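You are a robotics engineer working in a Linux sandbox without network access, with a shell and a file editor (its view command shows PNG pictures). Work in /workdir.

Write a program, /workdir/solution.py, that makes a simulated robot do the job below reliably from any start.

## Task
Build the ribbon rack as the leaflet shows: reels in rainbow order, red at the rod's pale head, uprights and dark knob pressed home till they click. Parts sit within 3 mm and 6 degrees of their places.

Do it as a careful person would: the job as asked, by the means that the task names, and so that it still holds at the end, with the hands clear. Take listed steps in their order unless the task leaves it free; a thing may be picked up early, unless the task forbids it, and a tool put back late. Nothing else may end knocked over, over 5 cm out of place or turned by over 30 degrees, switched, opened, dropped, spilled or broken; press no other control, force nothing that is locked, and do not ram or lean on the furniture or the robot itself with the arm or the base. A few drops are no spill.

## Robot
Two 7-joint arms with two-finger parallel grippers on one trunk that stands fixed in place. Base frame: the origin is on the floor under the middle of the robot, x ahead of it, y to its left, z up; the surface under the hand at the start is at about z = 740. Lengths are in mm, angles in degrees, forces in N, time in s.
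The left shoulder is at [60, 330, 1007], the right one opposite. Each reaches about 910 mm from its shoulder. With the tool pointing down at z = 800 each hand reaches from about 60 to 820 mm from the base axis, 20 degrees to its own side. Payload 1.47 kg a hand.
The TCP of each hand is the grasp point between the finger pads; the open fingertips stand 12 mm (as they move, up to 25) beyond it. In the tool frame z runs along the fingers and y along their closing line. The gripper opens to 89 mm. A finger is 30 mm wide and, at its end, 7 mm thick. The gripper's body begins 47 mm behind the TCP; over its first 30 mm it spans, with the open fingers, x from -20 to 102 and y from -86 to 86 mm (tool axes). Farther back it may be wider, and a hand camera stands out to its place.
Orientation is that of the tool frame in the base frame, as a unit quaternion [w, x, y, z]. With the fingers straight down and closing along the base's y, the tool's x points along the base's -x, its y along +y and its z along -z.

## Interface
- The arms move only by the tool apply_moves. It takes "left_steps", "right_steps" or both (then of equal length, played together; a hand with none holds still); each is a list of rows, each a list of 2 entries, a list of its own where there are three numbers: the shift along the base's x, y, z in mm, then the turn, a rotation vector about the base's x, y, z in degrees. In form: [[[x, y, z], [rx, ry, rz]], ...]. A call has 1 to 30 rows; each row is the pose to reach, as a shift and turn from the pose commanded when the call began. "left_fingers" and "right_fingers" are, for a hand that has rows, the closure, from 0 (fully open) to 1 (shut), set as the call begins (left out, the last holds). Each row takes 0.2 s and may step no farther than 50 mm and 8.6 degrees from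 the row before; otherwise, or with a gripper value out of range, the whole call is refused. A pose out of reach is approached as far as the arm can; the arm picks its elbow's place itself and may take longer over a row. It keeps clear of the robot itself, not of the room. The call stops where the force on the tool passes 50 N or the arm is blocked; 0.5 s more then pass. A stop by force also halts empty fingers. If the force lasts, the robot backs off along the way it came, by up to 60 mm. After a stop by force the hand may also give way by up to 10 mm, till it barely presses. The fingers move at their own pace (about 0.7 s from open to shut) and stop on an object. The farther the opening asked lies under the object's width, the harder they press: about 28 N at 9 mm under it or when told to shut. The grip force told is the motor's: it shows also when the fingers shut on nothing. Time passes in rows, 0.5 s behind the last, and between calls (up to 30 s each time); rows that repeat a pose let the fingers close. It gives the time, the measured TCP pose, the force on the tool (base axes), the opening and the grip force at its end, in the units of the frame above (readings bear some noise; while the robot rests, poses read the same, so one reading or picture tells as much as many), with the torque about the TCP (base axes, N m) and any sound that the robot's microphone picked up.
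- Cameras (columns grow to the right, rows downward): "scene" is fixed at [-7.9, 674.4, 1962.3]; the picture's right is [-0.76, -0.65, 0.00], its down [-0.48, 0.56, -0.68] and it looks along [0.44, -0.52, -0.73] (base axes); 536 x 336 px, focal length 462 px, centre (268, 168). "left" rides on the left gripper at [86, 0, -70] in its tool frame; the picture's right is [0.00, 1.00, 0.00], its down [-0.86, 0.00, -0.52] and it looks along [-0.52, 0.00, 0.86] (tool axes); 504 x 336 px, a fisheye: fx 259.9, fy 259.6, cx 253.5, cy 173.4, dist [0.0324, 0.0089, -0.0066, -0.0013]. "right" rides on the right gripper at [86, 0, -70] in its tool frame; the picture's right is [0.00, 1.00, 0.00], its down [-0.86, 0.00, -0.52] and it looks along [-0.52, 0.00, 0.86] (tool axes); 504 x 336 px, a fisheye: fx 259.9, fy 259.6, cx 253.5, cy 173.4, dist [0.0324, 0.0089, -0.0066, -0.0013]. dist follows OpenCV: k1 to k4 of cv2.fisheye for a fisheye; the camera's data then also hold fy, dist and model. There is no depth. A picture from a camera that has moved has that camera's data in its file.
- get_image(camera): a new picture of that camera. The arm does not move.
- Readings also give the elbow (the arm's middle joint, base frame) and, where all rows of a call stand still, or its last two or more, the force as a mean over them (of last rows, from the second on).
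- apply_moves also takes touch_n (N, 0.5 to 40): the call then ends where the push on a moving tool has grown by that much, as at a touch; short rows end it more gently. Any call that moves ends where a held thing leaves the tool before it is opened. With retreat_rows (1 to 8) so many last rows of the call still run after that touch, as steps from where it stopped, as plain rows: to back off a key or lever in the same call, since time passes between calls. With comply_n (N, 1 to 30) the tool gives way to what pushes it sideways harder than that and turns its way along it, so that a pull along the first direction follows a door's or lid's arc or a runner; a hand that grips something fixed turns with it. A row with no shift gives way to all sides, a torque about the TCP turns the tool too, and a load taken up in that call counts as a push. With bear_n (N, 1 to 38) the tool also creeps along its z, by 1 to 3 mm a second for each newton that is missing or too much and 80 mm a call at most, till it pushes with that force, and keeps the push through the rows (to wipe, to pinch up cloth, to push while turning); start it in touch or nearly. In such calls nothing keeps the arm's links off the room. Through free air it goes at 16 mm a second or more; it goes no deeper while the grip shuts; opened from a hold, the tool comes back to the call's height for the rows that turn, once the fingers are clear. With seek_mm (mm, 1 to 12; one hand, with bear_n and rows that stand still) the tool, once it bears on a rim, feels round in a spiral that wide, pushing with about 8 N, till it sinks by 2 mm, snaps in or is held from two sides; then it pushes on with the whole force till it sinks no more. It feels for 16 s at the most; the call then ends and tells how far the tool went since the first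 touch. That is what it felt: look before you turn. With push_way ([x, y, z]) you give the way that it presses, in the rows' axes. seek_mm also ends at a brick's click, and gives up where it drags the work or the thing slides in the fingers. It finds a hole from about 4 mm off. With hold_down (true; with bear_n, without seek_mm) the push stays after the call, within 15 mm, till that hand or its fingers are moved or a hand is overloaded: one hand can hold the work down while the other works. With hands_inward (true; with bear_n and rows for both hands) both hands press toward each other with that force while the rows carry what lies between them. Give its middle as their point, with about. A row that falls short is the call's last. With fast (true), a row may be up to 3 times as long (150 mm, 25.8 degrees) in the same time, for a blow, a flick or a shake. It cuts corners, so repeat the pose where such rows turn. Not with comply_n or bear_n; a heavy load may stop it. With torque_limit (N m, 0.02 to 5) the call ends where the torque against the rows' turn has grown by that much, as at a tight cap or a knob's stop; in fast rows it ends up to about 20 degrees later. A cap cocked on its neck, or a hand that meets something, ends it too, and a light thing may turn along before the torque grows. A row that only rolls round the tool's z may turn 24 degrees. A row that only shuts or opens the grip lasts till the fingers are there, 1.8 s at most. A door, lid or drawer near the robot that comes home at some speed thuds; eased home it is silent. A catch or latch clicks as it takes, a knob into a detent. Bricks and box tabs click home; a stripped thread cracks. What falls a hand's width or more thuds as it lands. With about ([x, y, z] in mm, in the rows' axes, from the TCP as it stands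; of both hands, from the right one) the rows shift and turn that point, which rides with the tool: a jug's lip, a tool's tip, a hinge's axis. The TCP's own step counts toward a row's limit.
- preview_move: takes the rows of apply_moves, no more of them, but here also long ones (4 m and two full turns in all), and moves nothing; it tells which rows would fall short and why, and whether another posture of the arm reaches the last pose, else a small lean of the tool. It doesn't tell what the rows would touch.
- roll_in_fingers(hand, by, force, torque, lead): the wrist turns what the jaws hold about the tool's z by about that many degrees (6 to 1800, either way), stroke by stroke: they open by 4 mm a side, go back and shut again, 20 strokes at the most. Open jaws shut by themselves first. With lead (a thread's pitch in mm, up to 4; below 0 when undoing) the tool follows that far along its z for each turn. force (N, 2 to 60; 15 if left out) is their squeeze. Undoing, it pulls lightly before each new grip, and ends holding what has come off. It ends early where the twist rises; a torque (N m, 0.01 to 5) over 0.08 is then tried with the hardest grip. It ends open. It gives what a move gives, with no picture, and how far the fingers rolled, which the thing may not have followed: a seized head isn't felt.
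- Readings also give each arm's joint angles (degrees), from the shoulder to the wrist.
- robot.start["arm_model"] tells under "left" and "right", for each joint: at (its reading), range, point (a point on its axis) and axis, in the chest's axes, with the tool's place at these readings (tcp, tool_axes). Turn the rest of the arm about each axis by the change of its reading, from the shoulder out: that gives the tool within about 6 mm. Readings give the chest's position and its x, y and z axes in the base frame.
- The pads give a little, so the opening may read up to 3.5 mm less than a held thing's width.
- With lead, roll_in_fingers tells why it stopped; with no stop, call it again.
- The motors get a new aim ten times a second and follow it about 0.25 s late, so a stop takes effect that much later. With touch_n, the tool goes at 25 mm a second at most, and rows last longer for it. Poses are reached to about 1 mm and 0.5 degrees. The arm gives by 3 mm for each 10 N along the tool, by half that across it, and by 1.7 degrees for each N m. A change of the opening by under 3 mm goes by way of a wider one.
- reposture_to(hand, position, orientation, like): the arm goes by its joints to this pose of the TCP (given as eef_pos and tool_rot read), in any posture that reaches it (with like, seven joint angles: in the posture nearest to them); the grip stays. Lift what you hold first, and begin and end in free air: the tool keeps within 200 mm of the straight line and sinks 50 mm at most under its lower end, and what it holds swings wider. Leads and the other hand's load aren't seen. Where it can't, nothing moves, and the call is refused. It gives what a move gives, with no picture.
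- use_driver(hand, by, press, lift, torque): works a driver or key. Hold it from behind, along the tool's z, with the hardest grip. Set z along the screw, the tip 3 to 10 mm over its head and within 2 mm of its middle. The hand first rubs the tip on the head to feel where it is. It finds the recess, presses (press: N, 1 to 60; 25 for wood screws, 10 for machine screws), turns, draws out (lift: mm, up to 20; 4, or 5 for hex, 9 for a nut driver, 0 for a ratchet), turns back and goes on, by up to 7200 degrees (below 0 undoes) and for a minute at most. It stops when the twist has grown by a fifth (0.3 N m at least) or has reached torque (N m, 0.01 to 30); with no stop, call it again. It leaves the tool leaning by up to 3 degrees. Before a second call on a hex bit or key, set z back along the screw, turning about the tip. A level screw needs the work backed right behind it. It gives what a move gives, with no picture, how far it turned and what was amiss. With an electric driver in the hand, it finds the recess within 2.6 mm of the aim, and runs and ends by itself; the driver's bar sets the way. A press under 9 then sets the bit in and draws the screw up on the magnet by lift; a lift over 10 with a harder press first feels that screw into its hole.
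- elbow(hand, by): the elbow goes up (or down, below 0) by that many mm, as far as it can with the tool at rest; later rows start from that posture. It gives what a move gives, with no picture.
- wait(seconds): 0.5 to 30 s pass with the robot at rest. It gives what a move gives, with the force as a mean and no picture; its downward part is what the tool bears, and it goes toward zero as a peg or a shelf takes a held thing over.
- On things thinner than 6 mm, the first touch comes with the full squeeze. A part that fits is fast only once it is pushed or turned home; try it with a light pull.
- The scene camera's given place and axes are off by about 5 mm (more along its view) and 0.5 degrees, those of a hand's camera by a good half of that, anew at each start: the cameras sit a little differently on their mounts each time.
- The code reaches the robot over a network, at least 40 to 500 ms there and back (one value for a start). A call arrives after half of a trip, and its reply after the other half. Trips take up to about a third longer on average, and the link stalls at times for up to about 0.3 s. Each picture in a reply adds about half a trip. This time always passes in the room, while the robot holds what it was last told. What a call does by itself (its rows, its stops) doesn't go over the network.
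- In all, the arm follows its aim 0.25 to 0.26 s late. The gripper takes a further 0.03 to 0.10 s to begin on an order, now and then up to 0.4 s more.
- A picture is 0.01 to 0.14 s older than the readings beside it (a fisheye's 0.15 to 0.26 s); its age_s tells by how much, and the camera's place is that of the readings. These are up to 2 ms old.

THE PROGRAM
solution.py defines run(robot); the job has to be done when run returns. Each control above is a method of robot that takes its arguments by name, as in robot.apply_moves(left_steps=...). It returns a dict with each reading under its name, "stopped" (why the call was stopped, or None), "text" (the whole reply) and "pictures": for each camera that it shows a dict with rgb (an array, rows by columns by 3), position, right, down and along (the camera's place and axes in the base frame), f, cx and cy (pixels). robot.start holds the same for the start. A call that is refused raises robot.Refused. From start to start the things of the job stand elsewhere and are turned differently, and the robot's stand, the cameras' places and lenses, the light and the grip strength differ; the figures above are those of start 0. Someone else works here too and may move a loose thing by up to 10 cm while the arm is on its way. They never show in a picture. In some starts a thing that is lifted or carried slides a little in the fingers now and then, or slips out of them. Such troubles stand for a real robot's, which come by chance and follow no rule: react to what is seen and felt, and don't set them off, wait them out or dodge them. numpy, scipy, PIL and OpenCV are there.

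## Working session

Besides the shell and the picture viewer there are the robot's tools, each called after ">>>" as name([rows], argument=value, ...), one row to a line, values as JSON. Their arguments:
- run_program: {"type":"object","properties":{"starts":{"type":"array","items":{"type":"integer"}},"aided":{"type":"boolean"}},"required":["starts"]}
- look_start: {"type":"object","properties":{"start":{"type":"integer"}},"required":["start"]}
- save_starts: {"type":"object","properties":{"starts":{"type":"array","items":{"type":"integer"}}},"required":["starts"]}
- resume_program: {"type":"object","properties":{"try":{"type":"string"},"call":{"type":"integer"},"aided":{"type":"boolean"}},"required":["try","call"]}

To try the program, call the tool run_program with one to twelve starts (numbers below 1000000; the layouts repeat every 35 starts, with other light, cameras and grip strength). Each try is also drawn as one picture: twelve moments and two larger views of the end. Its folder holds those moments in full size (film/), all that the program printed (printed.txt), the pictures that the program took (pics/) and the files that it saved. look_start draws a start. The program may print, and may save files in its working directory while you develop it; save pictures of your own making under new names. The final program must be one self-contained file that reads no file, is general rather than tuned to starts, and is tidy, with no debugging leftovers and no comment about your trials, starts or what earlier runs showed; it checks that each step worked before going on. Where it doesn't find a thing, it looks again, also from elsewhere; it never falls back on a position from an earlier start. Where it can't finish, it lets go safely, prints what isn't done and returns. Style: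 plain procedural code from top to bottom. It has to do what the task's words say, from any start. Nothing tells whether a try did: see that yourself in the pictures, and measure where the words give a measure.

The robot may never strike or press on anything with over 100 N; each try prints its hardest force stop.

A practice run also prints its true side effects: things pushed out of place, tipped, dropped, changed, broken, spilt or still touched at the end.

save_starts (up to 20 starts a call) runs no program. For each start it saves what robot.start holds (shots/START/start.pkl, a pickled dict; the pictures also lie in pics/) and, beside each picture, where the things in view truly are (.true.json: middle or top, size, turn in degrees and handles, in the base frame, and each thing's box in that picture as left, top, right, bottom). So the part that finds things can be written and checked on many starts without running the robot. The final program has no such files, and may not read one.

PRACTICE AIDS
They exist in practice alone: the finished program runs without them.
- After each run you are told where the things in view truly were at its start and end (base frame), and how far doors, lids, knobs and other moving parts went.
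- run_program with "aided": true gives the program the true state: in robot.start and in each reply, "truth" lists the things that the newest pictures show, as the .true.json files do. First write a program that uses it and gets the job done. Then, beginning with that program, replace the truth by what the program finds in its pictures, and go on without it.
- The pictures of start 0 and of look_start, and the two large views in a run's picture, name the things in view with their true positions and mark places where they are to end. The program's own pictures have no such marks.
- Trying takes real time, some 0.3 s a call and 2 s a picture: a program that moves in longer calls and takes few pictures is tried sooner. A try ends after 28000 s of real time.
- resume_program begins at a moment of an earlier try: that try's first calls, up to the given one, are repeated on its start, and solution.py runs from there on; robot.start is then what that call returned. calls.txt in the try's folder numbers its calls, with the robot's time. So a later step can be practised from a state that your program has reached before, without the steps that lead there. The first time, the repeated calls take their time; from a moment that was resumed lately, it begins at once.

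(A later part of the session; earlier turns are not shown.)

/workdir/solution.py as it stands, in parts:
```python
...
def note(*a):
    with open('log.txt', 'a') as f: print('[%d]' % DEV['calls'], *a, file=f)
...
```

```bash
cd /workdir; cat src/f_job.py; cat src/g_run.py
```

```text
# ---------------------------------------------------------------- the steps of the leaflet

HEAD_X = SLOT_X + 6                 # where the rod's head meets its upright
MOUTH_X = HEAD_X + ROD_LENGTH       # where the head is as the tip comes to the first hole
KNOB_X = HEAD_X - ROD_LENGTH + 1
LAST_FREE_X = 14.0                  # a reel set down farther on would bring the hand's camera on the near upright


def reel_place(name):
    return REEL_PITCH * (2.5 - RAINBOW.index(name))


def watch(hand, x, up, swings):
    """Points a hand's camera at the rack, from its own side; if it can, so many degrees off the rod's line."""
    side = 1 if hand == "left" else -1
    if gap_of(hand) < 80:
        set_fingers(hand, OPEN)
    ROBOT[hand]["ahead"] = []
    for far, angles in ((215, swings), (295, swings), (250, (40, 20, 60, 0, 80, 100))):
        azimuths = [heading(-side * along_rack()) + side * angle for angle in angles]
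        if aim_camera(hand, spot(x, up)[:3, 3], far, azimuths, (55, 45), 18):
            return
    raise Trouble("the %s hand cannot look at the rack" % hand)


def look_at_rack():
    """Both cameras measure the base, and then a part in the fingers, if there is one; gives the pictures."""
    views = look(*HANDS)
    busy = [hand for hand in HANDS if ROBOT[hand]["load"]]
    for hand in busy:
        check_hold(hand)
    if not measure(views, "base", LEVEL):
        raise Trouble("the base is not where it was")
    for hand in busy:
        measure_load(hand, views)
    return views


def line_up(hand, goal, way):
    """Brings the load to the goal till it is on the line through it."""
    move_to(hand, tool_for(hand, goal), touch_n=6)
    settle(hand, tool_for(hand, goal), 0.55, way)
    check_hold(hand)


def check_room(hand, goal, without=()):
    """After a slide in the fingers, the hand may no longer fit where the load has to go."""
    if np.min(hand_room([tool_for(hand, goal)], gap_of(hand), [ROBOT[hand]["load"], *without])) < 0.3:
        raise Trouble("the %s lies badly in the fingers" % ROBOT[hand]["load"])


def site_cost(T):
    """How hard the hardest step would be for the arms with the base at this pose."""
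    parts = [name for name, item in WORLD.items() if item["kind"] in ("base", "upright", "reel", "rod", "knob")]
    jobs = (("left", "upright", [-SLOT_X]), ("right", "reel", [LAST_FREE_X]),
            ("left", "rod", [MOUTH_X + 15, MOUTH_X - 115]), ("right", "knob", [KNOB_X - 25]))
    return max(goal_costs(hand, grips_of(kind), [T @ pose((x, 0, AXIS_HEIGHT)) for x in xs], parts)[1].min()
               for hand, kind, xs in jobs)


def set_base():
    """Leaves the base where it stands level and both arms can work on it; else moves it to such a place."""
    base = WORLD["base"]
    if base["T"][1, 0] < 0 and not any(ROBOT[hand]["load"] for hand in HANDS):
        base["T"] = base["T"] @ turn(Z, 180)
    stands = angle_between(base["T"][:3, 2], Z) < 1 and abs(base["T"][2, 3] - WORLD["board"]["T"][2, 3]) < 3
    if stands and site_cost(base["T"]) < 35:
        return
    sites = [(cost + length(T[:3, 3] - base["T"][:3, 3]) / 60 + angle_between(T[:3, 0], Y) / 10, T)
             for cost, T in free_places("base", [turn(Z, angle) for angle in (0, -15, 15)], (640, 50))]
    sites = [(cost + site_cost(T), T) for cost, T in sorted(sites, key=lambda site: site[0])[:5]]
    cost, goal = min(sites, key=lambda site: site[0], default=(1000, None))
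    note('site', cost, dev_pose(goal))  #dev
    if cost >= 1000:
        raise Trouble("there is no free place for the base")
    hand = take("base", [goal], {"left": 0, "right": 0})
    put_down(hand, goal)
    base["T"] = goal
    watch(other_hand(hand), 0, 0, (35, 20, 50))
    look_at_rack()
    park(hand)


def fit_upright(name, x):
    """Presses an upright into its slot till it clicks; if need be, the shut fingertips press it home."""
    if WORLD[name].get("on") != "base":
        hand = take(name, [spot(x, 65), spot(x)], {"left": 0, "right": 25})
        bring(hand, spot(x, 65))
        watch(other_hand(hand), x, 20, (35, 20, 50))
        look_at_rack()
        check_room(hand, spot(x))
        move_to(hand, tool_for(hand, spot(x, 36)))
        clicks = ROBOT["clicks"]
        line_up(hand, spot(x, 19), Z)
        press(hand, -Z, 16, seek_mm=3)
        if ROBOT["clicks"] == clicks and on_rack(name)[2] > 9:
            raise Trouble("the %s did not find its slot" % name)
        release(hand, "base", 18)
        WORLD[name]["T"] = spot(x, 1)
        move(hand, Z * 55)
        if ROBOT["clicks"] == clicks:
            set_fingers(hand, 0)
            move(hand, rest=15, bear_n=25, push_way=[0, 0, -1])
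            move(hand, Z * 30)
        if ROBOT["clicks"] == clicks:
            WORLD[name].pop("on")
            raise Trouble("the %s did not click into its slot" % name)
        move(hand, Z * 15)
    measure(look_at_rack(), name, (3, 3, 3, 2, 2, 2))
    note(dev_rel(name))  #dev
    check_place(name, x)


def check_place(name, x):
    """Raises Trouble unless the part, as last measured, is at its place on the rack."""
    askew = angle_between(WORLD[name]["T"][:3, 0], along_rack())
    if length(on_rack(name) - (x, 0, 0.5)) > 3 or min(askew, 180 - askew) > 6:
        raise Trouble("the %s is not at its place" % name)


def measure_reels(views):
    """Measures how far along the trough the reels stand; tells whether the pictures show them all."""
    names = [name for name in RAINBOW[::-1] if WORLD[name].get("on") == "base"]
    for shifts in (range(-8, 9, 2), (0, -2, 2)):
        scores = []
        for name in names:
            starts = [spot(on_rack(name)[0] + shift) for shift in shifts]
            T, score = best_fit(views, name, starts, (1.5, 0.2, 0.3, 0.001, 0.1, 0.1), (2.5, 1.5), 1.0)
            scores.append(score)
            if score > 0.5:
                WORLD[name]["T"] = T
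    note('reels', np.array([on_rack(name)[0] for name in names[::-1]]), np.array(scores[::-1]))  #dev
    return min(scores, default=1) > 0.5


def set_reel(name):
    """Stands a reel in the trough; the first two are pushed to their places by the next."""
    number = RAINBOW.index(name)
    if number and WORLD[RAINBOW[number - 1]].get("on") != "base":
        set_reel(RAINBOW[number - 1])
    final = min(LAST_FREE_X, reel_place("red") + 0.5 - 25 * number)
    above = spot(final - 10 * (number < 3), 75)
    hand = take(name, [above, spot(final)], {"right": 0})
    bring(hand, above)
    watch("left", -20, 45, (35, 20, 50))
    measure_reels(look_at_rack()[:1])
    before = on_rack(RAINBOW[number - 1])[0] if number else final + 28.5
    x = max(before - 28.5, (before - 12.5 - (SLOT_X - 6)) / 2)
    check_room(hand, spot(max(x, final)), RAINBOW)
    for aside in (0, -2.5, 2.5):
        line_up(hand, spot(x + aside, 62), Z)
        press(hand, -Z, 8, 62)
        if on_rack(name)[2] > 3.5:
            measure_load(hand, look(*HANDS))
        if on_rack(name)[2] < 3.5:
            break
        move(hand, Z * 5)
    else:
        raise Trouble("the %s reel did not go down into the trough" % name)
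    if 0 < number < 5:
        move(hand, Z * 3)
        if final - x > 4:
            move_to(hand, tool_for(hand, spot(final - 3, 2.5)), touch_n=8)
        settle(hand, tool_for(hand, spot(final, 2)), 0.8, Z)
        press(hand, -Z, 5)
    x = on_rack(name)[0]
    for other in RAINBOW[number::-1]:
        x = max(x + 25 * (other != name), on_rack(other)[0])
        WORLD[other]["T"] = spot(x)
    release(hand, "base", 13)
    move(hand, Z * 85)
    if not measure(look("left"), name, (3, 1, 1, 0.001, 1, 1), (-3, 3), 0.45):
        WORLD[name].pop("on")
        raise Trouble("the %s reel does not stand in the trough" % name)


def thread_rod(hand):
    """Pushes the rod in lightly; the hand circles a little, so that the tip finds each hole. Tells whether it went in."""
    across = WORLD["base"]["T"][:3, 1:3]
    aim = tool_for(hand, spot(MOUTH_X, 1.2))[:3, 3]
    for _ in range(8):
        far = on_rack("rod")[0] - (MOUTH_X - 112)
        if far < 5:
            return True
        angles = np.radians(60) * np.arange(int(np.clip(far / 2.5, 6, 28)))
        circling = np.r_[1.5 * np.c_[np.cos(angles), np.sin(angles)], np.zeros((2, 2))]
        play(hand, [(across @ way, np.zeros(3)) for way in circling + (aim - place_of(hand)) @ across],
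             bear_n=4, push_way=(-along_rack()).tolist())
        ROBOT[hand]["aim"] = tool_of(hand)
        note('thread', dev_rel('rod'), dev_force(hand))  #dev
        check_hold(hand)
        aim = aim + 0.3 * across @ (reading(hand, "wrist_force") @ across)
    return False


def start_rod():
    """Threads the rod as far as the fingers can hold it."""
    if not ROBOT["left"]["load"] and in_line("rod", -ROD_LENGTH):
        WORLD["rod"]["on"] = "base"
        return
    hand = take("rod", [spot(MOUTH_X + 15), spot(MOUTH_X - 112)], {"left": 0})
    bring(hand, spot(MOUTH_X + 15, 45))
    watch("right", 115, 5, (60, 45, 75))
    look_at_rack()
    check_room(hand, spot(MOUTH_X - 115))
    move_to(hand, tool_for(hand, spot(MOUTH_X + 12, 1)))
    look_at_rack()
    line_up(hand, spot(MOUTH_X + 4, 1), along_rack())
    if not thread_rod(hand):
        move(hand, along_rack() * (MOUTH_X + 15 - on_rack("rod")[0]), stride=10)
        raise Trouble("the rod does not go through the holes")
    release(hand, "base", 40)
    move(hand, Z * 55)


def measure_rod(views):
    return measure(views, "rod", (3, 1, 1, 0.001, 0.5, 0.5), (4, -4, 9, 15), 0.45)


def push_rod_home():
    """Pushes the rod on by its head till that meets the upright."""
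    set_fingers("left", 0)
    hand, tips = reach_over("head", [spot(on_rack("rod")[0] + 28), spot(HEAD_X + 16)], ["left"], ["rod"])
    watch("right", 115, 5, (60, 45, 75))
    if not measure_rod(look_at_rack()):
        raise Trouble("the rod cannot be made out in the rack")
    move_to(hand, spot(on_rack("rod")[0] + 28, 30) @ tips)
    move_to(hand, spot(on_rack("rod")[0] + 28) @ tips, touch_n=6)
    for touch in (6, 8, 10):
        move_to(hand, spot(HEAD_X + 16) @ tips, touch_n=touch)
        if length(place_of(hand) - (spot(HEAD_X + 16) @ tips)[:3, 3]) < 3:
            break
    head = tool_of(hand) @ inverse(tips) @ pose(-16 * X)
    WORLD["rod"]["T"] = spot(np.clip((inverse(spot(0)) @ head)[0, 3], HEAD_X, on_rack("rod")[0]), 0.5)
    move(hand, along_rack() * 20 + Z * 20)
    views = look_at_rack()
    move(hand, Z * 50)
    ROBOT[hand]["ahead"] = []
    measure_rod(views)
    note('pushed to', (inverse(spot(0)) @ head)[0, 3], dev_rel("rod"))  #dev
    if (inverse(spot(0)) @ head)[0, 3] > HEAD_X + 5 or on_rack("rod")[0] > HEAD_X + 8:
        raise Trouble("the rod did not go all the way through")
    WORLD["rod"]["T"] = spot(HEAD_X + 1, 0.5)


def fit_knob():
    """Presses the knob on the rod's tip till it clicks, while the left fingertips back the rod's head."""
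    hand = take("knob", [spot(KNOB_X - 25), spot(KNOB_X)], {"right": 0})
    bring(hand, spot(KNOB_X - 30, 45))
    watch("left", -100, 25, (70, 55, 85))
    look_at_rack()
    check_room(hand, spot(KNOB_X))
    set_fingers("left", 0)
    _, tips = reach_over("head", [spot(HEAD_X + 16 + 20), spot(HEAD_X + 16)], ["left"], ["rod"])
    move_to("left", spot(HEAD_X + 16 + 10) @ tips)
    move_to("left", spot(HEAD_X + 16) @ tips, touch_n=3)
    clicks = ROBOT["clicks"]
    try:
        move_to(hand, tool_for(hand, spot(KNOB_X - 22, 0.5)))
        line_up(hand, spot(KNOB_X - 14, 0.5), along_rack())
        press(hand, along_rack(), 14, seek_mm=3)
        if ROBOT["clicks"] == clicks:
            press(hand, along_rack(), 22, 10)
        if ROBOT["clicks"] > clicks:
            release(hand, "base", 20)
            WORLD["knob"]["T"] = spot(KNOB_X + 1, 0.5)
    finally:
        move(hand, -along_rack() * 28, stride=14)
        move("left", along_rack() * 20 + Z * 20)
        ROBOT["left"]["ahead"] = []
    if ROBOT["clicks"] == clicks:
        raise Trouble("the knob did not click on the rod")
    move(hand, Z * 60)
    move("left", Z * 60)


def best_slide(places):
    """Between which two reels to grip, and how far to slide them, to bring the row closest to its places."""
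    wanted, options = np.array([reel_place(name) for name in RAINBOW]), []
    for joint in range(7):
        for shift in np.arange(-8, 8.1, 0.5):
            new = places.copy()
            new[max(joint - 1, 0):joint + 1] += shift
            for i in range(joint - 2, -1, -1):
                new[i] = max(new[i], new[i + 1] + 25) if shift > 0 else new[i]
            for i in range(joint + 1, 6):
                new[i] = min(new[i], new[i - 1] - 25) if shift < 0 else new[i]
            options.append((((new - wanted) ** 4).sum(), joint, shift))
    _, joint, shift = min(options)
    return places[joint] + 12.5 if joint < 6 else places[5] - 12.5, shift


def spread_reels():
    """Slides reels that the rod has dragged along back to their places."""
    hand, grip = reach_over("row", [spot(0), spot(55), spot(-55)], HANDS, list(RAINBOW))
    set_fingers(hand, 70)
    watch(other_hand(hand), 0, 15, (65, 50, 80))
    for tolerance in np.linspace(1.5, 2.4, 8):
        if not measure_reels(look_at_rack()):
            raise Trouble("not all reels can be made out on the rod")
        places = np.array([on_rack(name)[0] for name in RAINBOW])
        if np.abs(places - [reel_place(name) for name in RAINBOW]).max() < tolerance:
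            return park(hand)
        x, shift = best_slide(places)
        move_to(hand, spot(x) @ grip @ pose(-Z * 28))
        move_to(hand, spot(x) @ grip, touch_n=6)
        settle(hand, spot(x) @ grip, 0.8, along_rack())
        set_fingers(hand, 50)
        goal = place_of(hand) + along_rack() * shift
        for _ in range(4):
            rest = (goal - place_of(hand)) @ along_rack()
            if rest * np.sign(shift) > 0.5:
                move(hand, along_rack() * 0.8 * rest)
        note('slid', x, shift, goal - place_of(hand), dev_force(hand))  #dev
        set_fingers(hand, 70)
        move(hand, tool_of(hand)[:3, 2] * -70)
    raise Trouble("the reels do not stay at their places")


def check_rack():
    """Looks at both ends of the finished rack."""
    watch("left", 70, 15, (65, 50, 80))
    watch("right", -70, 15, (65, 50, 80))
    views = look_at_rack()
    measure_reels(views)
    for name in ("upright 1", "upright 2", "knob"):
        if not measure(views, name, (2, 1, 1, 1, 1, 1), least=0.35):
            raise Trouble("the %s cannot be made out on the rack" % name)
        note(dev_rel(name))  #dev
    places = {"upright 1": -SLOT_X, "upright 2": SLOT_X, "knob": KNOB_X + 1}
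    for name, x in list(places.items()) + [(name, reel_place(name)) for name in RAINBOW]:
        check_place(name, x)


# ---------------------------------------------------------------- the job

def recover(part, again):
    """Gets the hands clear after a trouble and finds the things again; a load that failed twice is put back."""
    for hand in HANDS:
        load = ROBOT[hand]["load"]
        if load and not holding(hand):
            WORLD[load].update(lost=True, last=WORLD[load]["T"], T=pose())
            ROBOT[hand]["load"] = None
        elif not load and 5 < gap_of(hand) < OPEN - 12 and reading(hand, "grip_force") > 5:
            set_fingers(hand, gap_of(hand) + 12)
        rise(hand, 150)
        if ROBOT[hand]["load"] and again:
            put_down(hand, *ROBOT[hand]["origin"])
        if not ROBOT[hand]["load"]:
            ROBOT[hand]["ahead"] = []
            set_fingers(hand, OPEN)
    take_stock(part)


def persist(part, step, *arguments):
    """Does a step, in up to seven tries."""
    had_load = False
    for attempt in range(7):
        try:
            if attempt:
                loaded = any(ROBOT[hand]["load"] for hand in HANDS)
                again, had_load = loaded and had_load, loaded and not had_load
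                recover(part, again)
            return step(*arguments)
        except (Trouble, ROBOT["link"].Refused) as trouble:
            last = trouble
            print("Trouble with the %s: %s" % (part, trouble))
            note('TROUBLE', part, trouble)  #dev
    raise Trouble(str(last))


def clear_hands():
    """Sets down what is still held and takes both hands away."""
    for hand in HANDS:
        try:
            if ROBOT[hand]["load"] and holding(hand):
                rise(hand, 150)
                put_down(hand, *ROBOT[hand]["origin"])
            ROBOT[hand]["load"] = None
            park(hand)
        except (Trouble, ROBOT["link"].Refused) as trouble:
            print("The %s hand is not clear: %s" % (hand, trouble))


def run(robot):
    connect(robot)
    steps = [("base", set_base), ("upright 2", fit_upright, "upright 2", SLOT_X), ("upright 1", fit_upright, "upright 1", -SLOT_X)]
    steps += [(name, set_reel, name) for name in RAINBOW]
    steps += [("rod", start_rod), ("rod", push_rod_home), ("knob", fit_knob), ("base", spread_reels), ("base", check_rack)]
    try:
        if "BLOB" in globals():  #dev
            dev_resume(robot, BLOB); steps = steps[len(steps) - ROBOT["left_over"]:]  #dev
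        else:  #dev
            survey()  #dev
        #final survey()
        while steps:
            ROBOT["left_over"] = len(steps); dev_save('s%02d' % (14 - len(steps)))  #dev
            persist(*steps[0])
            steps.pop(0)
        print("The ribbon rack is built.")
    except (Trouble, robot.Refused) as trouble:
        print("Not done: %s; %s." % (", ".join("%s (%s)" % (step[1].__name__, step[0]) for step in steps), trouble))
    clear_hands()
    dev_report()  #dev
```

```bash
cd /workdir; cat > tools/final.sh <<'EOF'
#!/bin/bash
# final build: no development lines
cd /workdir/src
cat a_shapes.py b_vision.py c_arm.py d_track.py e_grasp.py f_job.py g_run.py | grep -v '#dev$' | sed 's/#final //' > ../solution.py
cd ..; python3 -m py_compile solution.py; rm -rf __pycache__
grep -n 'note(\|dev_\|#dev\|open(' solution.py; wc -l solution.py
python3 - <<'PY'
import ast,re
s=open('/workdir/solution.py').read()
t=ast.parse(s)
names=[n.name for n in t.body if isinstance(n,ast.FunctionDef)]+[x.id for n in t.body if isinstance(n,ast.Assign) for tg in n.targets for x in ast.walk(tg) if isinstance(x,ast.Name)]
for n in names:
    if len(re.findall(r'\b'+n+r'\b',s))<2: print('unused',n)
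print('longest line',max(map(len,s.splitlines())))
PY
EOF
chmod +x tools/final.sh; tools/final.sh; tail -25 solution.py; cat tools/drops.py; cat src/t_drop2.py
```

```text
1893 solution.py
unused run
longest line 160
    for hand in HANDS:
        try:
            if ROBOT[hand]["load"] and holding(hand):
                rise(hand, 150)
                put_down(hand, *ROBOT[hand]["origin"])
            ROBOT[hand]["load"] = None
            park(hand)
        except (Trouble, ROBOT["link"].Refused) as trouble:
            print("The %s hand is not clear: %s" % (hand, trouble))


def run(robot):
    connect(robot)
    steps = [("base", set_base), ("upright 2", fit_upright, "upright 2", SLOT_X), ("upright 1", fit_upright, "upright 1", -SLOT_X)]
    steps += [(name, set_reel, name) for name in RAINBOW]
    steps += [("rod", start_rod), ("rod", push_rod_home), ("knob", fit_knob), ("base", spread_reels), ("base", check_rack)]
    try:
        survey()
        while steps:
            persist(*steps[0])
            steps.pop(0)
        print("The ribbon rack is built.")
    except (Trouble, robot.Refused) as trouble:
        print("Not done: %s; %s." % (", ".join("%s (%s)" % (step[1].__name__, step[0]) for step in steps), trouble))
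    clear_hands()
"""summary of the drops in a run"""
import sys,glob,re,pickle,numpy as np
NAME={'knob':'walnut end knob','rod':'ribbon rod','base':'ribbon rack base'}
for d in sorted(glob.glob('/workdir/runs/%03d_*'%int(sys.argv[1]))):
    L=open(d+'/log.txt').read().split('\n'); print('==',d.split('/')[-1],open(d+'/printed.txt').read().strip().split('\n')[-1][-70:])
    vs={int(f[-7:-4]) if f[-8]=='v' else int(f[-8:-4]):f for f in glob.glob(d+'/v*.pkl')}
    cur=None
    for l in L:
        m=re.match(r'\[(\d+)\] (.*)',l)
        if not m: continue
        n,t=int(m.group(1)),m.group(2)
        if t.startswith('DROP'):
            if cur: print('  ',cur)
            cur='[%d] %s:'%(n,re.match(r'DROP (.*?) \[',t).group(1))
        elif t.startswith('== saved') or t.startswith('END'):
            if cur: print('  ',cur)
            cur=None
        elif t.startswith('TROUBLE') and 'left the fingers' not in t: cur=(cur or '[%d]'%n)+' !'+re.sub(r'TROUBLE .*? (the|no) ','',t,count=1)[:46]+';'
        elif t.startswith('inspected') and cur:
            name=re.match(r'inspected (.*?) \[',t).group(1); p=np.array(re.search(r'\[(.*?)\]',t).group(1).split(),float); x,z=[np.array(eval(a)) for a in re.findall(r'[xz](\[.*?\])',t)]
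            c=p+(-16.5*z if 'upright' in name else -89.25*x if name=='rod' else 0)
            tr=pickle.load(open(vs[max(k for k in vs if k<=n)],'rb'))['truth']; want=NAME.get(name,'walnut upright' if 'upright' in name else name+' ribbon reel')
            e=[np.linalg.norm(np.array(a['centre'])-c) for a in tr if a['name']==want]
            cur+=' @%s(%.0f,%.0f,%.0f up%.2f err%s)'%('' if name in cur[:18] else name,*c,x[2],'%.1f'%min(e) if e else '?')
        elif t.startswith('fit ') and cur and int(re.search(r'q [\d.]+ (\d+)',t).group(1))>11: cur+=' q'+re.search(r'q ([\d.]+)',t).group(1)


import random
DROPS = {'rng': None, 'done': set(), 'p': {'reel': .45, 'upright': .4, 'rod': .9, 'knob': 1, 'base': 0}}
def dev_drop(hand):
    name = ROBOT[hand]['load']; w = ROBOT[hand]['width']
    note('DROP', name, dev_pose(WORLD[name]['T']))
    move(hand, rest=2, gap=min(OPEN, w + 12)); move(hand, rest=3, gap=max(0, w - 14))
def dev_chance(hand, share):
    name = ROBOT[hand]['load']
    if name and name not in DROPS['done']:
        rng = DROPS['rng'] = DROPS['rng'] or random.Random(str(ROBOT['link'].start['left_joint angles']) + str(WORLD['red']['T'][0, 3]))
        if rng.random() < share:
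            DROPS['done'].add(name)
            return rng.random() < DROPS['p'][WORLD[name]['kind']]
_bring, _line_up, _play = bring, line_up, play
def bring(hand, goal):
    if dev_chance(hand, .3):
        make_way(hand, ROBOT[hand]['ahead'])
        mid = joints_of(hand) + DROPS['rng'].uniform(.6, .95) * (ROBOT[hand]['ahead'][0] - joints_of(hand)); place, R = arm_pose(hand, mid[None])[:2]
        travel(hand, pose(place[0], R[0]), mid); dev_drop(hand); check_hold(hand)
    _bring(hand, goal)
    if dev_chance(hand, .6): dev_drop(hand); check_hold(hand)
def line_up(hand, goal, way):
    _line_up(hand, goal, way)
    if dev_chance(hand, .5 if ROBOT[hand]['load'] == 'rod' else 1): dev_drop(hand); check_hold(hand)
def play(hand, rows, gap=None, **options):
    r = _play(hand, rows, gap, **options)
    if options.get('bear_n') == 4 and dev_chance(hand, 1): ROBOT[hand]['aim'] = tool_of(hand); dev_drop(hand)
    return r
```

>>> run_program(starts=[100,101,102,103,104,105,106,107,108,109,110,111])

```text
start 100: the program ran to its end; ended at 592 s after 359 calls; force stops 0; side effects: none; picture: runs/022_start100/film.png
truly, at the start (base frame, mm): ribbon rack base middle [681.0, 23.0, 769.0], turned -103.0 degrees; ribbon rod middle [552.0, 261.0, 774.0], turned 0.0 degrees; red ribbon reel middle [576.0, -283.0, 761.0], turned -69.0 degrees; orange ribbon reel middle [525.0, 4.0, 761.0], turned 143.0 degrees; yellow ribbon reel middle [723.0, -150.0, 761.0], turned -90.0 degrees; green ribbon reel middle [478.0, -148.0, 761.0], turned 162.0 degrees; blue ribbon reel middle [701.0, -241.0, 761.0], turned 103.0 degrees; purple ribbon reel middle [597.0, -151.0, 761.0], turned -167.0 degrees; walnut upright middle [723.0, 328.0, 790.0], turned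 -90.0 degrees; walnut upright middle [723.0, 272.0, 790.0], turned -90.0 degrees; walnut end knob middle [455.0, 78.0, 755.0], turned -82.0 degrees; rod cradle middle [553.0, 270.0, 762.0], turned -90.0 degrees; grey project board middle [623.0, 50.0, 744.0], turned -90.0 degrees; upright holder middle [723.0, 300.0, 758.0], turned -90.0 degrees; pink baby t-shirt middle [677.0, -446.0, 773.0]
truly, at the end (base frame, mm): ribbon rack base middle [685.0, 29.0, 769.0], turned -103.0 degrees; ribbon rod middle [686.0, 33.0, 808.0], turned -13.0 degrees; red ribbon reel middle [700.0, 93.0, 808.0], turned 167.0 degrees; orange ribbon reel middle [694.0, 68.0, 808.0], turned 167.0 degrees; yellow ribbon reel middle [688.0, 44.0, 808.0], turned 167.0 degrees; green ribbon reel middle [681.0, 16.0, 808.0], turned 167.0 degrees; blue ribbon reel middle [676.0, -8.0, 808.0], turned -13.0 degrees; purple ribbon reel middle [669.0, -35.0, 808.0], turned 167.0 degrees; walnut upright middle [704.0, 112.0, 792.0], turned -103.0 degrees; walnut upright middle [665.0, -53.0, 792.0], turned -103.0 degrees; walnut end knob middle [661.0, -69.0, 808.0], turned -13.0 degrees; rod cradle middle [552.0, 270.0, 762.0], turned -90.0 degrees; pink baby t-shirt middle [677.0, -446.0, 773.0]
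The ribbon rack is built.

start 101: the program ran to its end; ended at 704 s after 383 calls; force stops 0; side effects: none; picture: runs/022_start101/film.png
truly, at the start (base frame, mm): ribbon rack base middle [717.0, 50.0, 769.0], turned 89.0 degrees; ribbon rod middle [552.0, 261.0, 774.0], turned 0.0 degrees; red ribbon reel middle [578.0, -257.0, 761.0], turned -74.0 degrees; orange ribbon reel middle [470.0, 26.0, 761.0], turned 12.0 degrees; yellow ribbon reel middle [748.0, -157.0, 761.0], turned -167.0 degrees; green ribbon reel middle [477.0, -203.0, 761.0], turned 158.0 degrees; blue ribbon reel middle [665.0, -308.0, 761.0], turned -77.0 degrees; purple ribbon reel middle [628.0, -140.0, 761.0], turned -90.0 degrees; walnut upright middle [723.0, 328.0, 790.0], turned -90.0 degrees; walnut upright middle [723.0, 272.0, 790.0], turned -90.0 degrees; walnut end knob middle [450.0, -87.0, 754.0], turned -119.0 degrees; rod cradle middle [553.0, 270.0, 762.0], turned -90.0 degrees; grey project board middle [623.0, 50.0, 744.0], turned -90.0 degrees
truly, at the end (base frame, mm): ribbon rack base middle [720.0, 56.0, 769.0], turned 89.0 degrees; ribbon rod middle [720.0, 60.0, 808.0], turned -1.0 degrees; red ribbon reel middle [721.0, 122.0, 808.0], turned -1.0 degrees; orange ribbon reel middle [721.0, 97.0, 808.0], turned -1.0 degrees; yellow ribbon reel middle [720.0, 70.0, 808.0], turned -1.0 degrees; green ribbon reel middle [720.0, 45.0, 808.0], turned 179.0 degrees; blue ribbon reel middle [719.0, 16.0, 808.0], turned -1.0 degrees; purple ribbon reel middle [719.0, -9.0, 808.0], turned 179.0 degrees; walnut upright middle [722.0, 141.0, 792.0], turned -91.0 degrees; walnut upright middle [718.0, -29.0, 792.0], turned -91.0 degrees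; walnut end knob middle [718.0, -45.0, 808.0], turned -1.0 degrees; rod cradle middle [552.0, 270.0, 762.0], turned -90.0 degrees; pink baby t-shirt middle [677.0, -446.0, 773.0]
Trouble with the green: the green is not where it was
The ribbon rack is built.

start 102: the program ran to its end; ended at 685 s after 399 calls; force stops 0; side effects: none; picture: runs/022_start102/film.png
truly, at the start (base frame, mm): ribbon rack base middle [663.0, 50.0, 769.0], turned -90.0 degrees; ribbon rod middle [552.0, 261.0, 774.0], turned 0.0 degrees; red ribbon reel middle [600.0, -278.0, 761.0], turned 118.0 degrees; orange ribbon reel middle [447.0, -24.0, 758.0], turned -65.0 degrees; yellow ribbon reel middle [728.0, -114.0, 761.0], turned -173.0 degrees; green ribbon reel middle [467.0, -205.0, 761.0], turned -170.0 degrees; blue ribbon reel middle [778.0, -289.0, 761.0], turned 46.0 degrees; purple ribbon reel middle [604.0, -165.0, 761.0], turned -105.0 degrees; walnut upright middle [723.0, 328.0, 790.0], turned -90.0 degrees; walnut upright middle [723.0, 272.0, 790.0], turned -90.0 degrees; walnut end knob middle [487.0, -92.0, 758.0], turned -93.0 degrees; rod cradle middle [553.0, 270.0, 762.0], turned -90.0 degrees; grey project board middle [623.0, 50.0, 744.0], turned -90.0 degrees; upright holder middle [723.0, 300.0, 758.0], turned -90.0 degrees
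truly, at the end (base frame, mm): ribbon rack base middle [666.0, 56.0, 769.0], turned -90.0 degrees; ribbon rod middle [666.0, 60.0, 808.0], turned 0.0 degrees; red ribbon reel middle [666.0, 123.0, 808.0], turned 0.0 degrees; orange ribbon reel middle [666.0, 97.0, 808.0], turned 0.0 degrees; yellow ribbon reel middle [666.0, 71.0, 808.0], turned 0.0 degrees; green ribbon reel middle [666.0, 42.0, 808.0], turned -180.0 degrees; blue ribbon reel middle [666.0, 16.0, 808.0], turned 0.0 degrees; purple ribbon reel middle [666.0, -9.0, 808.0], turned -180.0 degrees; walnut upright middle [666.0, 141.0, 792.0], turned -90.0 degrees; walnut upright middle [666.0, -29.0, 792.0], turned -90.0 degrees; walnut end knob middle [666.0, -44.0, 808.0], turned -180.0 degrees; rod cradle middle [552.0, 270.0, 762.0], turned -90.0 degrees; pink baby t-shirt middle [677.0, -446.0, 773.0]
Trouble with the knob: no hand could take the knob where it lay
The ribbon rack is built.

start 103: the program ran to its end; ended at 771 s after 389 calls; force stops 0; side effects: none; picture: runs/022_start103/film.png
truly, at the start (base frame, mm): ribbon rack base middle [598.0, 84.0, 769.0], turned -1.0 degrees; ribbon rod middle [552.0, 261.0, 774.0], turned 0.0 degrees; red ribbon reel middle [637.0, -302.0, 761.0], turned 162.0 degrees; orange ribbon reel middle [530.0, -15.0, 761.0], turned 101.0 degrees; yellow ribbon reel middle [723.0, -150.0, 761.0], turned -90.0 degrees; green ribbon reel middle [488.0, -222.0, 761.0], turned 53.0 degrees; blue ribbon reel middle [728.0, -250.0, 761.0], turned -90.0 degrees; purple ribbon reel middle [628.0, -140.0, 761.0], turned -90.0 degrees; walnut upright middle [723.0, 328.0, 790.0], turned -90.0 degrees; walnut upright middle [723.0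, 272.0, 790.0], turned -90.0 degrees; walnut end knob middle [404.0, 30.0, 749.0], turned 89.0 degrees; rod cradle middle [553.0, 270.0, 762.0], turned -90.0 degrees; grey project board middle [623.0, 50.0, 744.0], turned -90.0 degrees; pink baby t-shirt middle [677.0, -446.0, 773.0]; upright holder middle [723.0, 300.0, 758.0], turned -90.0 degrees
truly, at the end (base frame, mm): ribbon rack base middle [647.0, 54.0, 769.0], turned -90.0 degrees; ribbon rod middle [647.0, 58.0, 808.0], turned 0.0 degrees; red ribbon reel middle [647.0, 119.0, 808.0], turned 180.0 degrees; orange ribbon reel middle [647.0, 93.0, 808.0], turned 0.0 degrees; yellow ribbon reel middle [647.0, 68.0, 808.0], turned 180.0 degrees; green ribbon reel middle [647.0, 40.0, 808.0], turned 0.0 degrees; blue ribbon reel middle [646.0, 15.0, 808.0], turned 180.0 degrees; purple ribbon reel middle [646.0, -10.0, 808.0], turned 180.0 degrees; walnut upright middle [647.0, 139.0, 792.0], turned -90.0 degrees; walnut upright middle [646.0, -31.0, 792.0], turned -90.0 degrees; walnut end knob middle [646.0, -46.0, 808.0], turned 0.0 degrees; rod cradle middle [553.0, 270.0, 762.0], turned -90.0 degrees; pink baby t-shirt middle [677.0, -446.0, 773.0]
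The ribbon rack is built.

start 104: the program ran to its end; ended at 700 s after 395 calls; force stops 0; side effects: none; picture: runs/022_start104/film.png
truly, at the start (base frame, mm): ribbon rack base middle [684.0, 159.0, 769.0], turned 81.0 degrees; ribbon rod middle [552.0, 361.0, 774.0], turned 0.0 degrees; red ribbon reel middle [607.0, -208.0, 761.0], turned 165.0 degrees; orange ribbon reel middle [480.0, 83.0, 761.0], turned 9.0 degrees; yellow ribbon reel middle [723.0, -50.0, 761.0], turned -90.0 degrees; green ribbon reel middle [452.0, -98.0, 759.0], turned -139.0 degrees; blue ribbon reel middle [760.0, -192.0, 761.0], turned -161.0 degrees; purple ribbon reel middle [606.0, -40.0, 761.0], turned 54.0 degrees; walnut upright middle [723.0, 428.0, 790.0], turned -90.0 degrees; walnut upright middle [723.0, 372.0, 790.0], turned -90.0 degrees; walnut end knob middle [471.0, -1.0, 758.0], turned -55.0 degrees; grey project board middle [623.0, 150.0, 744.0], turned -90.0 degrees; rod cradle middle [553.0, 370.0, 762.0], turned -90.0 degrees
truly, at the end (base frame, mm): ribbon rack base middle [687.0, 163.0, 769.0], turned 82.0 degrees; ribbon rod middle [688.0, 166.0, 808.0], turned -8.0 degrees; red ribbon reel middle [697.0, 227.0, 808.0], turned 172.0 degrees; orange ribbon reel middle [693.0, 202.0, 808.0], turned -8.0 degrees; yellow ribbon reel middle [689.0, 176.0, 808.0], turned 172.0 degrees; green ribbon reel middle [685.0, 148.0, 808.0], turned 172.0 degrees; blue ribbon reel middle [682.0, 123.0, 808.0], turned 172.0 degrees; purple ribbon reel middle [678.0, 98.0, 808.0], turned -8.0 degrees; walnut upright middle [699.0, 247.0, 792.0], turned -98.0 degrees; walnut upright middle [675.0, 79.0, 792.0], turned -98.0 degrees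; walnut end knob middle [673.0, 63.0, 808.0], turned 172.0 degrees; rod cradle middle [553.0, 370.0, 762.0], turned -90.0 degrees; pink baby t-shirt middle [677.0, -346.0, 773.0]; grey project board middle [623.0, 150.0, 744.0], turned -90.0 degrees
Trouble with the knob: no hand could take the knob where it lay
The ribbon rack is built.

start 105: the program ran to its end; ended at 566 s after 334 calls; force stops 0; side effects: none; picture: runs/022_start105/film.png
truly, at the start (base frame, mm): ribbon rack base middle [710.0, -48.0, 769.0], turned -91.0 degrees; ribbon rod middle [601.0, 164.0, 774.0], turned -1.0 degrees; red ribbon reel middle [670.0, -384.0, 761.0], turned 25.0 degrees; orange ribbon reel middle [522.0, -63.0, 761.0], turned -123.0 degrees; yellow ribbon reel middle [747.0, -211.0, 761.0], turned 11.0 degrees; green ribbon reel middle [516.0, -260.0, 761.0], turned 27.0 degrees; blue ribbon reel middle [749.0, -414.0, 760.0], turned -177.0 degrees; purple ribbon reel middle [670.0, -257.0, 761.0], turned 7.0 degrees; walnut upright middle [772.0, 230.0, 790.0], turned -91.0 degrees; walnut upright middle [772.0, 174.0, 790.0], turned -91.0 degrees; walnut end knob middle [617.0, -158.0, 758.0], turned -52.0 degrees; yellow baby t-shirt middle [726.0, 455.0, 772.0]
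truly, at the end (base frame, mm): ribbon rack base middle [713.0, -44.0, 769.0], turned -91.0 degrees; ribbon rod middle [713.0, -40.0, 808.0], turned -1.0 degrees; red ribbon reel middle [714.0, 19.0, 808.0], turned -1.0 degrees; orange ribbon reel middle [713.0, -6.0, 808.0], turned 179.0 degrees; yellow ribbon reel middle [713.0, -31.0, 808.0], turned 179.0 degrees; green ribbon reel middle [713.0, -58.0, 808.0], turned -1.0 degrees; blue ribbon reel middle [712.0, -84.0, 808.0], turned 179.0 degrees; purple ribbon reel middle [712.0, -109.0, 808.0], turned -1.0 degrees; walnut upright middle [714.0, 41.0, 792.0], turned -91.0 degrees; walnut upright middle [711.0, -129.0, 792.0], turned -91.0 degrees; walnut end knob middle [711.0, -145.0, 808.0], turned -1.0 degrees; rod cradle middle [600.0, 173.0, 762.0], turned -91.0 degrees
The ribbon rack is built.

start 106: the program ran to its end; ended at 611 s after 370 calls; force stops 0; side effects: none; picture: runs/022_start106/film.png
truly, at the start (base frame, mm): ribbon rack base middle [681.0, 93.0, 769.0], turned -75.0 degrees; ribbon rod middle [552.0, 261.0, 774.0], turned 0.0 degrees; red ribbon reel middle [586.0, -247.0, 761.0], turned 175.0 degrees; orange ribbon reel middle [438.0, 29.0, 757.0], turned -118.0 degrees; yellow ribbon reel middle [710.0, -128.0, 761.0], turned -166.0 degrees; green ribbon reel middle [472.0, -173.0, 761.0], turned -89.0 degrees; blue ribbon reel middle [762.0, -234.0, 761.0], turned -173.0 degrees; purple ribbon reel middle [632.0, -168.0, 761.0], turned -178.0 degrees; walnut upright middle [723.0, 328.0, 790.0], turned -90.0 degrees; walnut upright middle [723.0, 272.0, 790.0], turned -90.0 degrees; walnut end knob middle [522.0, -28.0, 758.0], turned 98.0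 degrees; yellow baby t-shirt middle [676.0, 555.0, 772.0]; grey project board middle [623.0, 50.0, 744.0], turned -90.0 degrees
truly, at the end (base frame, mm): ribbon rack base middle [684.0, 94.0, 769.0], turned -75.0 degrees; ribbon rod middle [683.0, 97.0, 808.0], turned 15.0 degrees; red ribbon reel middle [667.0, 156.0, 808.0], turned -165.0 degrees; orange ribbon reel middle [673.0, 132.0, 808.0], turned -165.0 degrees; yellow ribbon reel middle [680.0, 107.0, 808.0], turned -165.0 degrees; green ribbon reel middle [687.0, 83.0, 808.0], turned 15.0 degrees; blue ribbon reel middle [694.0, 56.0, 808.0], turned -165.0 degrees; purple ribbon reel middle [701.0, 32.0, 808.0], turned -165.0 degrees; walnut upright middle [661.0, 176.0, 792.0], turned -75.0 degrees; walnut upright middle [706.0, 12.0, 792.0], turned -75.0 degrees; walnut end knob middle [710.0, -3.0, 808.0], turned -165.0 degrees; rod cradle middle [551.0, 270.0, 762.0], turned -90.0 degrees; pink baby t-shirt middle [677.0, -446.0, 773.0]
The ribbon rack is built.

start 107: the program ran to its end; ended at 591 s after 354 calls; force stops 0; side effects: none; picture: runs/022_start107/film.png
truly, at the start (base frame, mm): ribbon rack base middle [685.0, 76.0, 769.0], turned -89.0 degrees; ribbon rod middle [552.0, 261.0, 774.0], turned 0.0 degrees; red ribbon reel middle [601.0, -266.0, 761.0], turned -76.0 degrees; orange ribbon reel middle [582.0, 0.0, 761.0], turned -91.0 degrees; yellow ribbon reel middle [723.0, -150.0, 761.0], turned -90.0 degrees; green ribbon reel middle [412.0, -154.0, 752.0], turned -39.0 degrees; blue ribbon reel middle [686.0, -277.0, 761.0], turned -36.0 degrees; purple ribbon reel middle [636.0, -117.0, 761.0], turned -131.0 degrees; walnut upright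 middle [723.0, 328.0, 790.0], turned -90.0 degrees; walnut upright middle [723.0, 272.0, 790.0], turned -90.0 degrees; walnut end knob middle [464.0, -19.0, 758.0], turned 54.0 degrees; rod cradle middle [553.0, 270.0, 762.0], turned -90.0 degrees; grey project board middle [623.0, 50.0, 744.0], turned -90.0 degrees
truly, at the end (base frame, mm): ribbon rack base middle [687.0, 81.0, 769.0], turned -88.0 degrees; ribbon rod middle [687.0, 84.0, 808.0], turned 2.0 degrees; red ribbon reel middle [685.0, 146.0, 808.0], turned -178.0 degrees; orange ribbon reel middle [686.0, 121.0, 808.0], turned -178.0 degrees; yellow ribbon reel middle [687.0, 96.0, 808.0], turned -178.0 degrees; green ribbon reel middle [687.0, 66.0, 808.0], turned 2.0 degrees; blue ribbon reel middle [688.0, 41.0, 808.0], turned 2.0 degrees; purple ribbon reel middle [689.0, 16.0, 808.0], turned -178.0 degrees; walnut upright middle [684.0, 166.0, 792.0], turned -88.0 degrees; walnut upright middle [690.0, -4.0, 792.0], turned -89.0 degrees; walnut end knob middle [690.0, -20.0, 808.0], turned 2.0 degrees; rod cradle middle [552.0, 270.0, 762.0], turned -90.0 degrees; pink baby t-shirt middle [677.0, -446.0, 773.0]
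The ribbon rack is built.

start 108: the program ran to its end; ended at 616 s after 360 calls; force stops 0; side effects: none; picture: runs/022_start108/film.png
truly, at the start (base frame, mm): ribbon rack base middle [663.0, -50.0, 769.0], turned -90.0 degrees; ribbon rod middle [552.0, 161.0, 774.0], turned 0.0 degrees; red ribbon reel middle [706.0, -433.0, 757.0], turned 131.0 degrees; orange ribbon reel middle [441.0, -139.0, 757.0], turned 84.0 degrees; yellow ribbon reel middle [723.0, -250.0, 761.0], turned -90.0 degrees; green ribbon reel middle [511.0, -328.0, 761.0], turned 116.0 degrees; blue ribbon reel middle [728.0, -350.0, 761.0], turned -90.0 degrees; purple ribbon reel middle [628.0, -240.0, 761.0], turned -90.0 degrees; walnut upright middle [723.0, 228.0, 790.0], turned -90.0 degrees; walnut upright middle [723.0, 172.0, 790.0], turned -90.0 degrees; walnut end knob middle [561.0, -198.0, 758.0], turned 16.0 degrees; yellow baby t-shirt middle [676.0, 455.0, 772.0]
truly, at the end (base frame, mm): ribbon rack base middle [663.0, -44.0, 769.0], turned -91.0 degrees; ribbon rod middle [663.0, -41.0, 808.0], turned -1.0 degrees; red ribbon reel middle [664.0, 22.0, 808.0], turned 179.0 degrees; orange ribbon reel middle [664.0, -7.0, 808.0], turned 179.0 degrees; yellow ribbon reel middle [663.0, -32.0, 808.0], turned 179.0 degrees; green ribbon reel middle [663.0, -57.0, 808.0], turned 179.0 degrees; blue ribbon reel middle [663.0, -82.0, 808.0], turned 179.0 degrees; purple ribbon reel middle [662.0, -110.0, 808.0], turned 179.0 degrees; walnut upright middle [664.0, 41.0, 792.0], turned -91.0 degrees; walnut upright middle [662.0, -129.0, 792.0], turned -90.0 degrees; walnut end knob middle [662.0, -145.0, 808.0], turned -1.0 degrees;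 rod cradle middle [553.0, 170.0, 762.0], turned -90.0 degrees; yellow baby t-shirt middle [676.0, 455.0, 772.0]
The ribbon rack is built.

start 109: the program ran to its end; ended at 1418 s after 574 calls; force stops 0; side effects: rr purple is still touched; picture: runs/022_start109/film.png
truly, at the start (base frame, mm): ribbon rack base middle [672.0, 29.0, 769.0], turned 75.0 degrees; ribbon rod middle [552.0, 261.0, 774.0], turned 0.0 degrees; red ribbon reel middle [576.0, -270.0, 761.0], turned 125.0 degrees; orange ribbon reel middle [538.0, 10.0, 761.0], turned -90.0 degrees; yellow ribbon reel middle [722.0, -161.0, 761.0], turned -111.0 degrees; green ribbon reel middle [484.0, -164.0, 761.0], turned 57.0 degrees; blue ribbon reel middle [728.0, -250.0, 761.0], turned -90.0 degrees; purple ribbon reel middle [628.0, -140.0, 761.0], turned -90.0 degrees; walnut upright middle [723.0, 328.0, 790.0], turned -90.0 degrees; walnut upright middle [723.0, 272.0, 790.0], turned -90.0 degrees; walnut end knob middle [449.0, -20.0, 749.0], turned -89.0 degrees; rod cradle middle [553.0, 270.0, 762.0], turned -90.0 degrees; grey project board middle [623.0, 50.0, 744.0], turned -90.0 degrees; upright holder middle [723.0, 300.0, 758.0], turned -90.0 degrees
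truly, at the end (base frame, mm): ribbon rack base middle [673.0, 29.0, 769.0], turned 75.0 degrees; ribbon rod middle [552.0, 261.0, 774.0], turned 0.0 degrees; red ribbon reel middle [691.0, 93.0, 807.0], turned -15.0 degrees; orange ribbon reel middle [684.0, 69.0, 807.0], turned 165.0 degrees; yellow ribbon reel middle [678.0, 45.0, 808.0], turned 165.0 degrees; green ribbon reel middle [671.0, 21.0, 807.0], turned -15.0 degrees; blue ribbon reel middle [664.0, -3.0, 807.0], turned 165.0 degrees; purple ribbon reel middle [179.0, -156.0, 760.0], turned 0.0 degrees; walnut upright middle [696.0, 111.0, 792.0], turned -105.0 degrees; walnut upright middle [651.0, -53.0, 792.0], turned -105.0 degrees; walnut end knob middle [449.0, -20.0, 749.0], turned -89.0 degrees; rod cradle middle [553.0, 270.0, 762.0], turned -90.0 degrees; pink baby t-shirt middle [677.0, -446.0, 773.0]
Trouble with the purple: the purple left the fingers
Trouble with the purple: the purple is nowhere to be seen
Trouble with the purple: the purple is nowhere to be seen
Trouble with the purple: the purple is nowhere to be seen
Trouble with the purple: the purple is nowhere to be seen
Trouble with the purple: the purple is nowhere to be seen
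Trouble with the purple: the purple is nowhere to be seen
Not done: set_reel (purple), start_rod (rod), push_rod_home (rod), fit_knob (knob), spread_reels (base), check_rack (base); the purple is nowhere to be seen.

start 110: the program ran to its end; ended at 668 s after 386 calls; force stops 0; side effects: none; picture: runs/022_start110/film.png
truly, at the start (base frame, mm): ribbon rack base middle [659.0, 28.0, 769.0], turned 5.0 degrees; ribbon rod middle [552.0, 311.0, 774.0], turned 0.0 degrees; red ribbon reel middle [636.0, -246.0, 761.0], turned -90.0 degrees; orange ribbon reel middle [471.0, 64.0, 761.0], turned 101.0 degrees; yellow ribbon reel middle [723.0, -100.0, 761.0], turned -90.0 degrees; green ribbon reel middle [456.0, -157.0, 760.0], turned 149.0 degrees; blue ribbon reel middle [741.0, -172.0, 761.0], turned 8.0 degrees; purple ribbon reel middle [644.0, -93.0, 761.0], turned -66.0 degrees; walnut upright middle [723.0, 378.0, 790.0], turned -90.0 degrees; walnut upright middle [723.0, 322.0, 790.0], turned -90.0 degrees; walnut end knob middle [497.0, -26.0, 758.0], turned 26.0 degrees; rod cradle middle [553.0, 320.0, 762.0], turned -90.0 degrees; grey project board middle [623.0, 100.0, 744.0], turned -90.0 degrees; pink baby t-shirt middle [677.0, -396.0, 773.0]
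truly, at the end (base frame, mm): ribbon rack base middle [647.0, 105.0, 769.0], turned -89.0 degrees; ribbon rod middle [647.0, 109.0, 808.0], turned 1.0 degrees; red ribbon reel middle [646.0, 170.0, 808.0], turned -179.0 degrees; orange ribbon reel middle [647.0, 145.0, 808.0], turned 1.0 degrees; yellow ribbon reel middle [647.0, 118.0, 808.0], turned -179.0 degrees; green ribbon reel middle [647.0, 93.0, 808.0], turned -179.0 degrees; blue ribbon reel middle [647.0, 65.0, 808.0], turned 1.0 degrees; purple ribbon reel middle [648.0, 40.0, 808.0], turned -179.0 degrees; walnut upright middle [646.0, 190.0, 792.0], turned -89.0 degrees; walnut upright middle [648.0, 20.0, 792.0], turned -89.0 degrees; walnut end knob middle [648.0, 4.0, 808.0], turned 1.0 degrees; rod cradle middle [553.0, 320.0, 762.0], turned -90.0 degrees; pink baby t-shirt middle [677.0, -396.0, 773.0]; upright holder middle [722.0, 350.0, 758.0], turned -89.0 degrees
The ribbon rack is built.

start 111: the program ran to its end; ended at 635 s after 345 calls; force stops 0; side effects: none; picture: runs/022_start111/film.png
truly, at the start (base frame, mm): ribbon rack base middle [663.0, 50.0, 769.0], turned -90.0 degrees; ribbon rod middle [552.0, 261.0, 774.0], turned 0.0 degrees; red ribbon reel middle [618.0, -296.0, 761.0], turned -76.0 degrees; orange ribbon reel middle [470.0, -1.0, 761.0], turned -77.0 degrees; yellow ribbon reel middle [703.0, -178.0, 761.0], turned 87.0 degrees; green ribbon reel middle [457.0, -201.0, 760.0], turned -142.0 degrees; blue ribbon reel middle [801.0, -351.0, 752.0], turned -102.0 degrees; purple ribbon reel middle [628.0, -140.0, 761.0], turned -90.0 degrees; walnut upright middle [723.0, 328.0, 790.0], turned -90.0 degrees; walnut upright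 middle [723.0, 272.0, 790.0], turned -90.0 degrees; walnut end knob middle [398.0, -28.0, 749.0], turned -96.0 degrees; pink baby t-shirt middle [677.0, -446.0, 773.0]; rod cradle middle [553.0, 270.0, 762.0], turned -90.0 degrees; grey project board middle [623.0, 50.0, 744.0], turned -90.0 degrees
truly, at the end (base frame, mm): ribbon rack base middle [665.0, 57.0, 769.0], turned -90.0 degrees; ribbon rod middle [665.0, 61.0, 808.0], turned 0.0 degrees; red ribbon reel middle [665.0, 122.0, 808.0], turned -180.0 degrees; orange ribbon reel middle [665.0, 97.0, 808.0], turned -180.0 degrees; yellow ribbon reel middle [665.0, 72.0, 808.0], turned 0.0 degrees; green ribbon reel middle [665.0, 43.0, 808.0], turned 0.0 degrees; blue ribbon reel middle [665.0, 18.0, 808.0], turned -180.0 degrees; purple ribbon reel middle [665.0, -8.0, 808.0], turned -180.0 degrees; walnut upright middle [665.0, 142.0, 792.0], turned -90.0 degrees; walnut upright middle [665.0, -28.0, 792.0], turned -90.0 degrees; walnut end knob middle [665.0, -44.0, 808.0], turned -180.0 degrees; rod cradle middle [553.0, 270.0, 762.0], turned -90.0 degrees; pink baby t-shirt middle [677.0, -446.0, 773.0]
The ribbon rack is built.
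```

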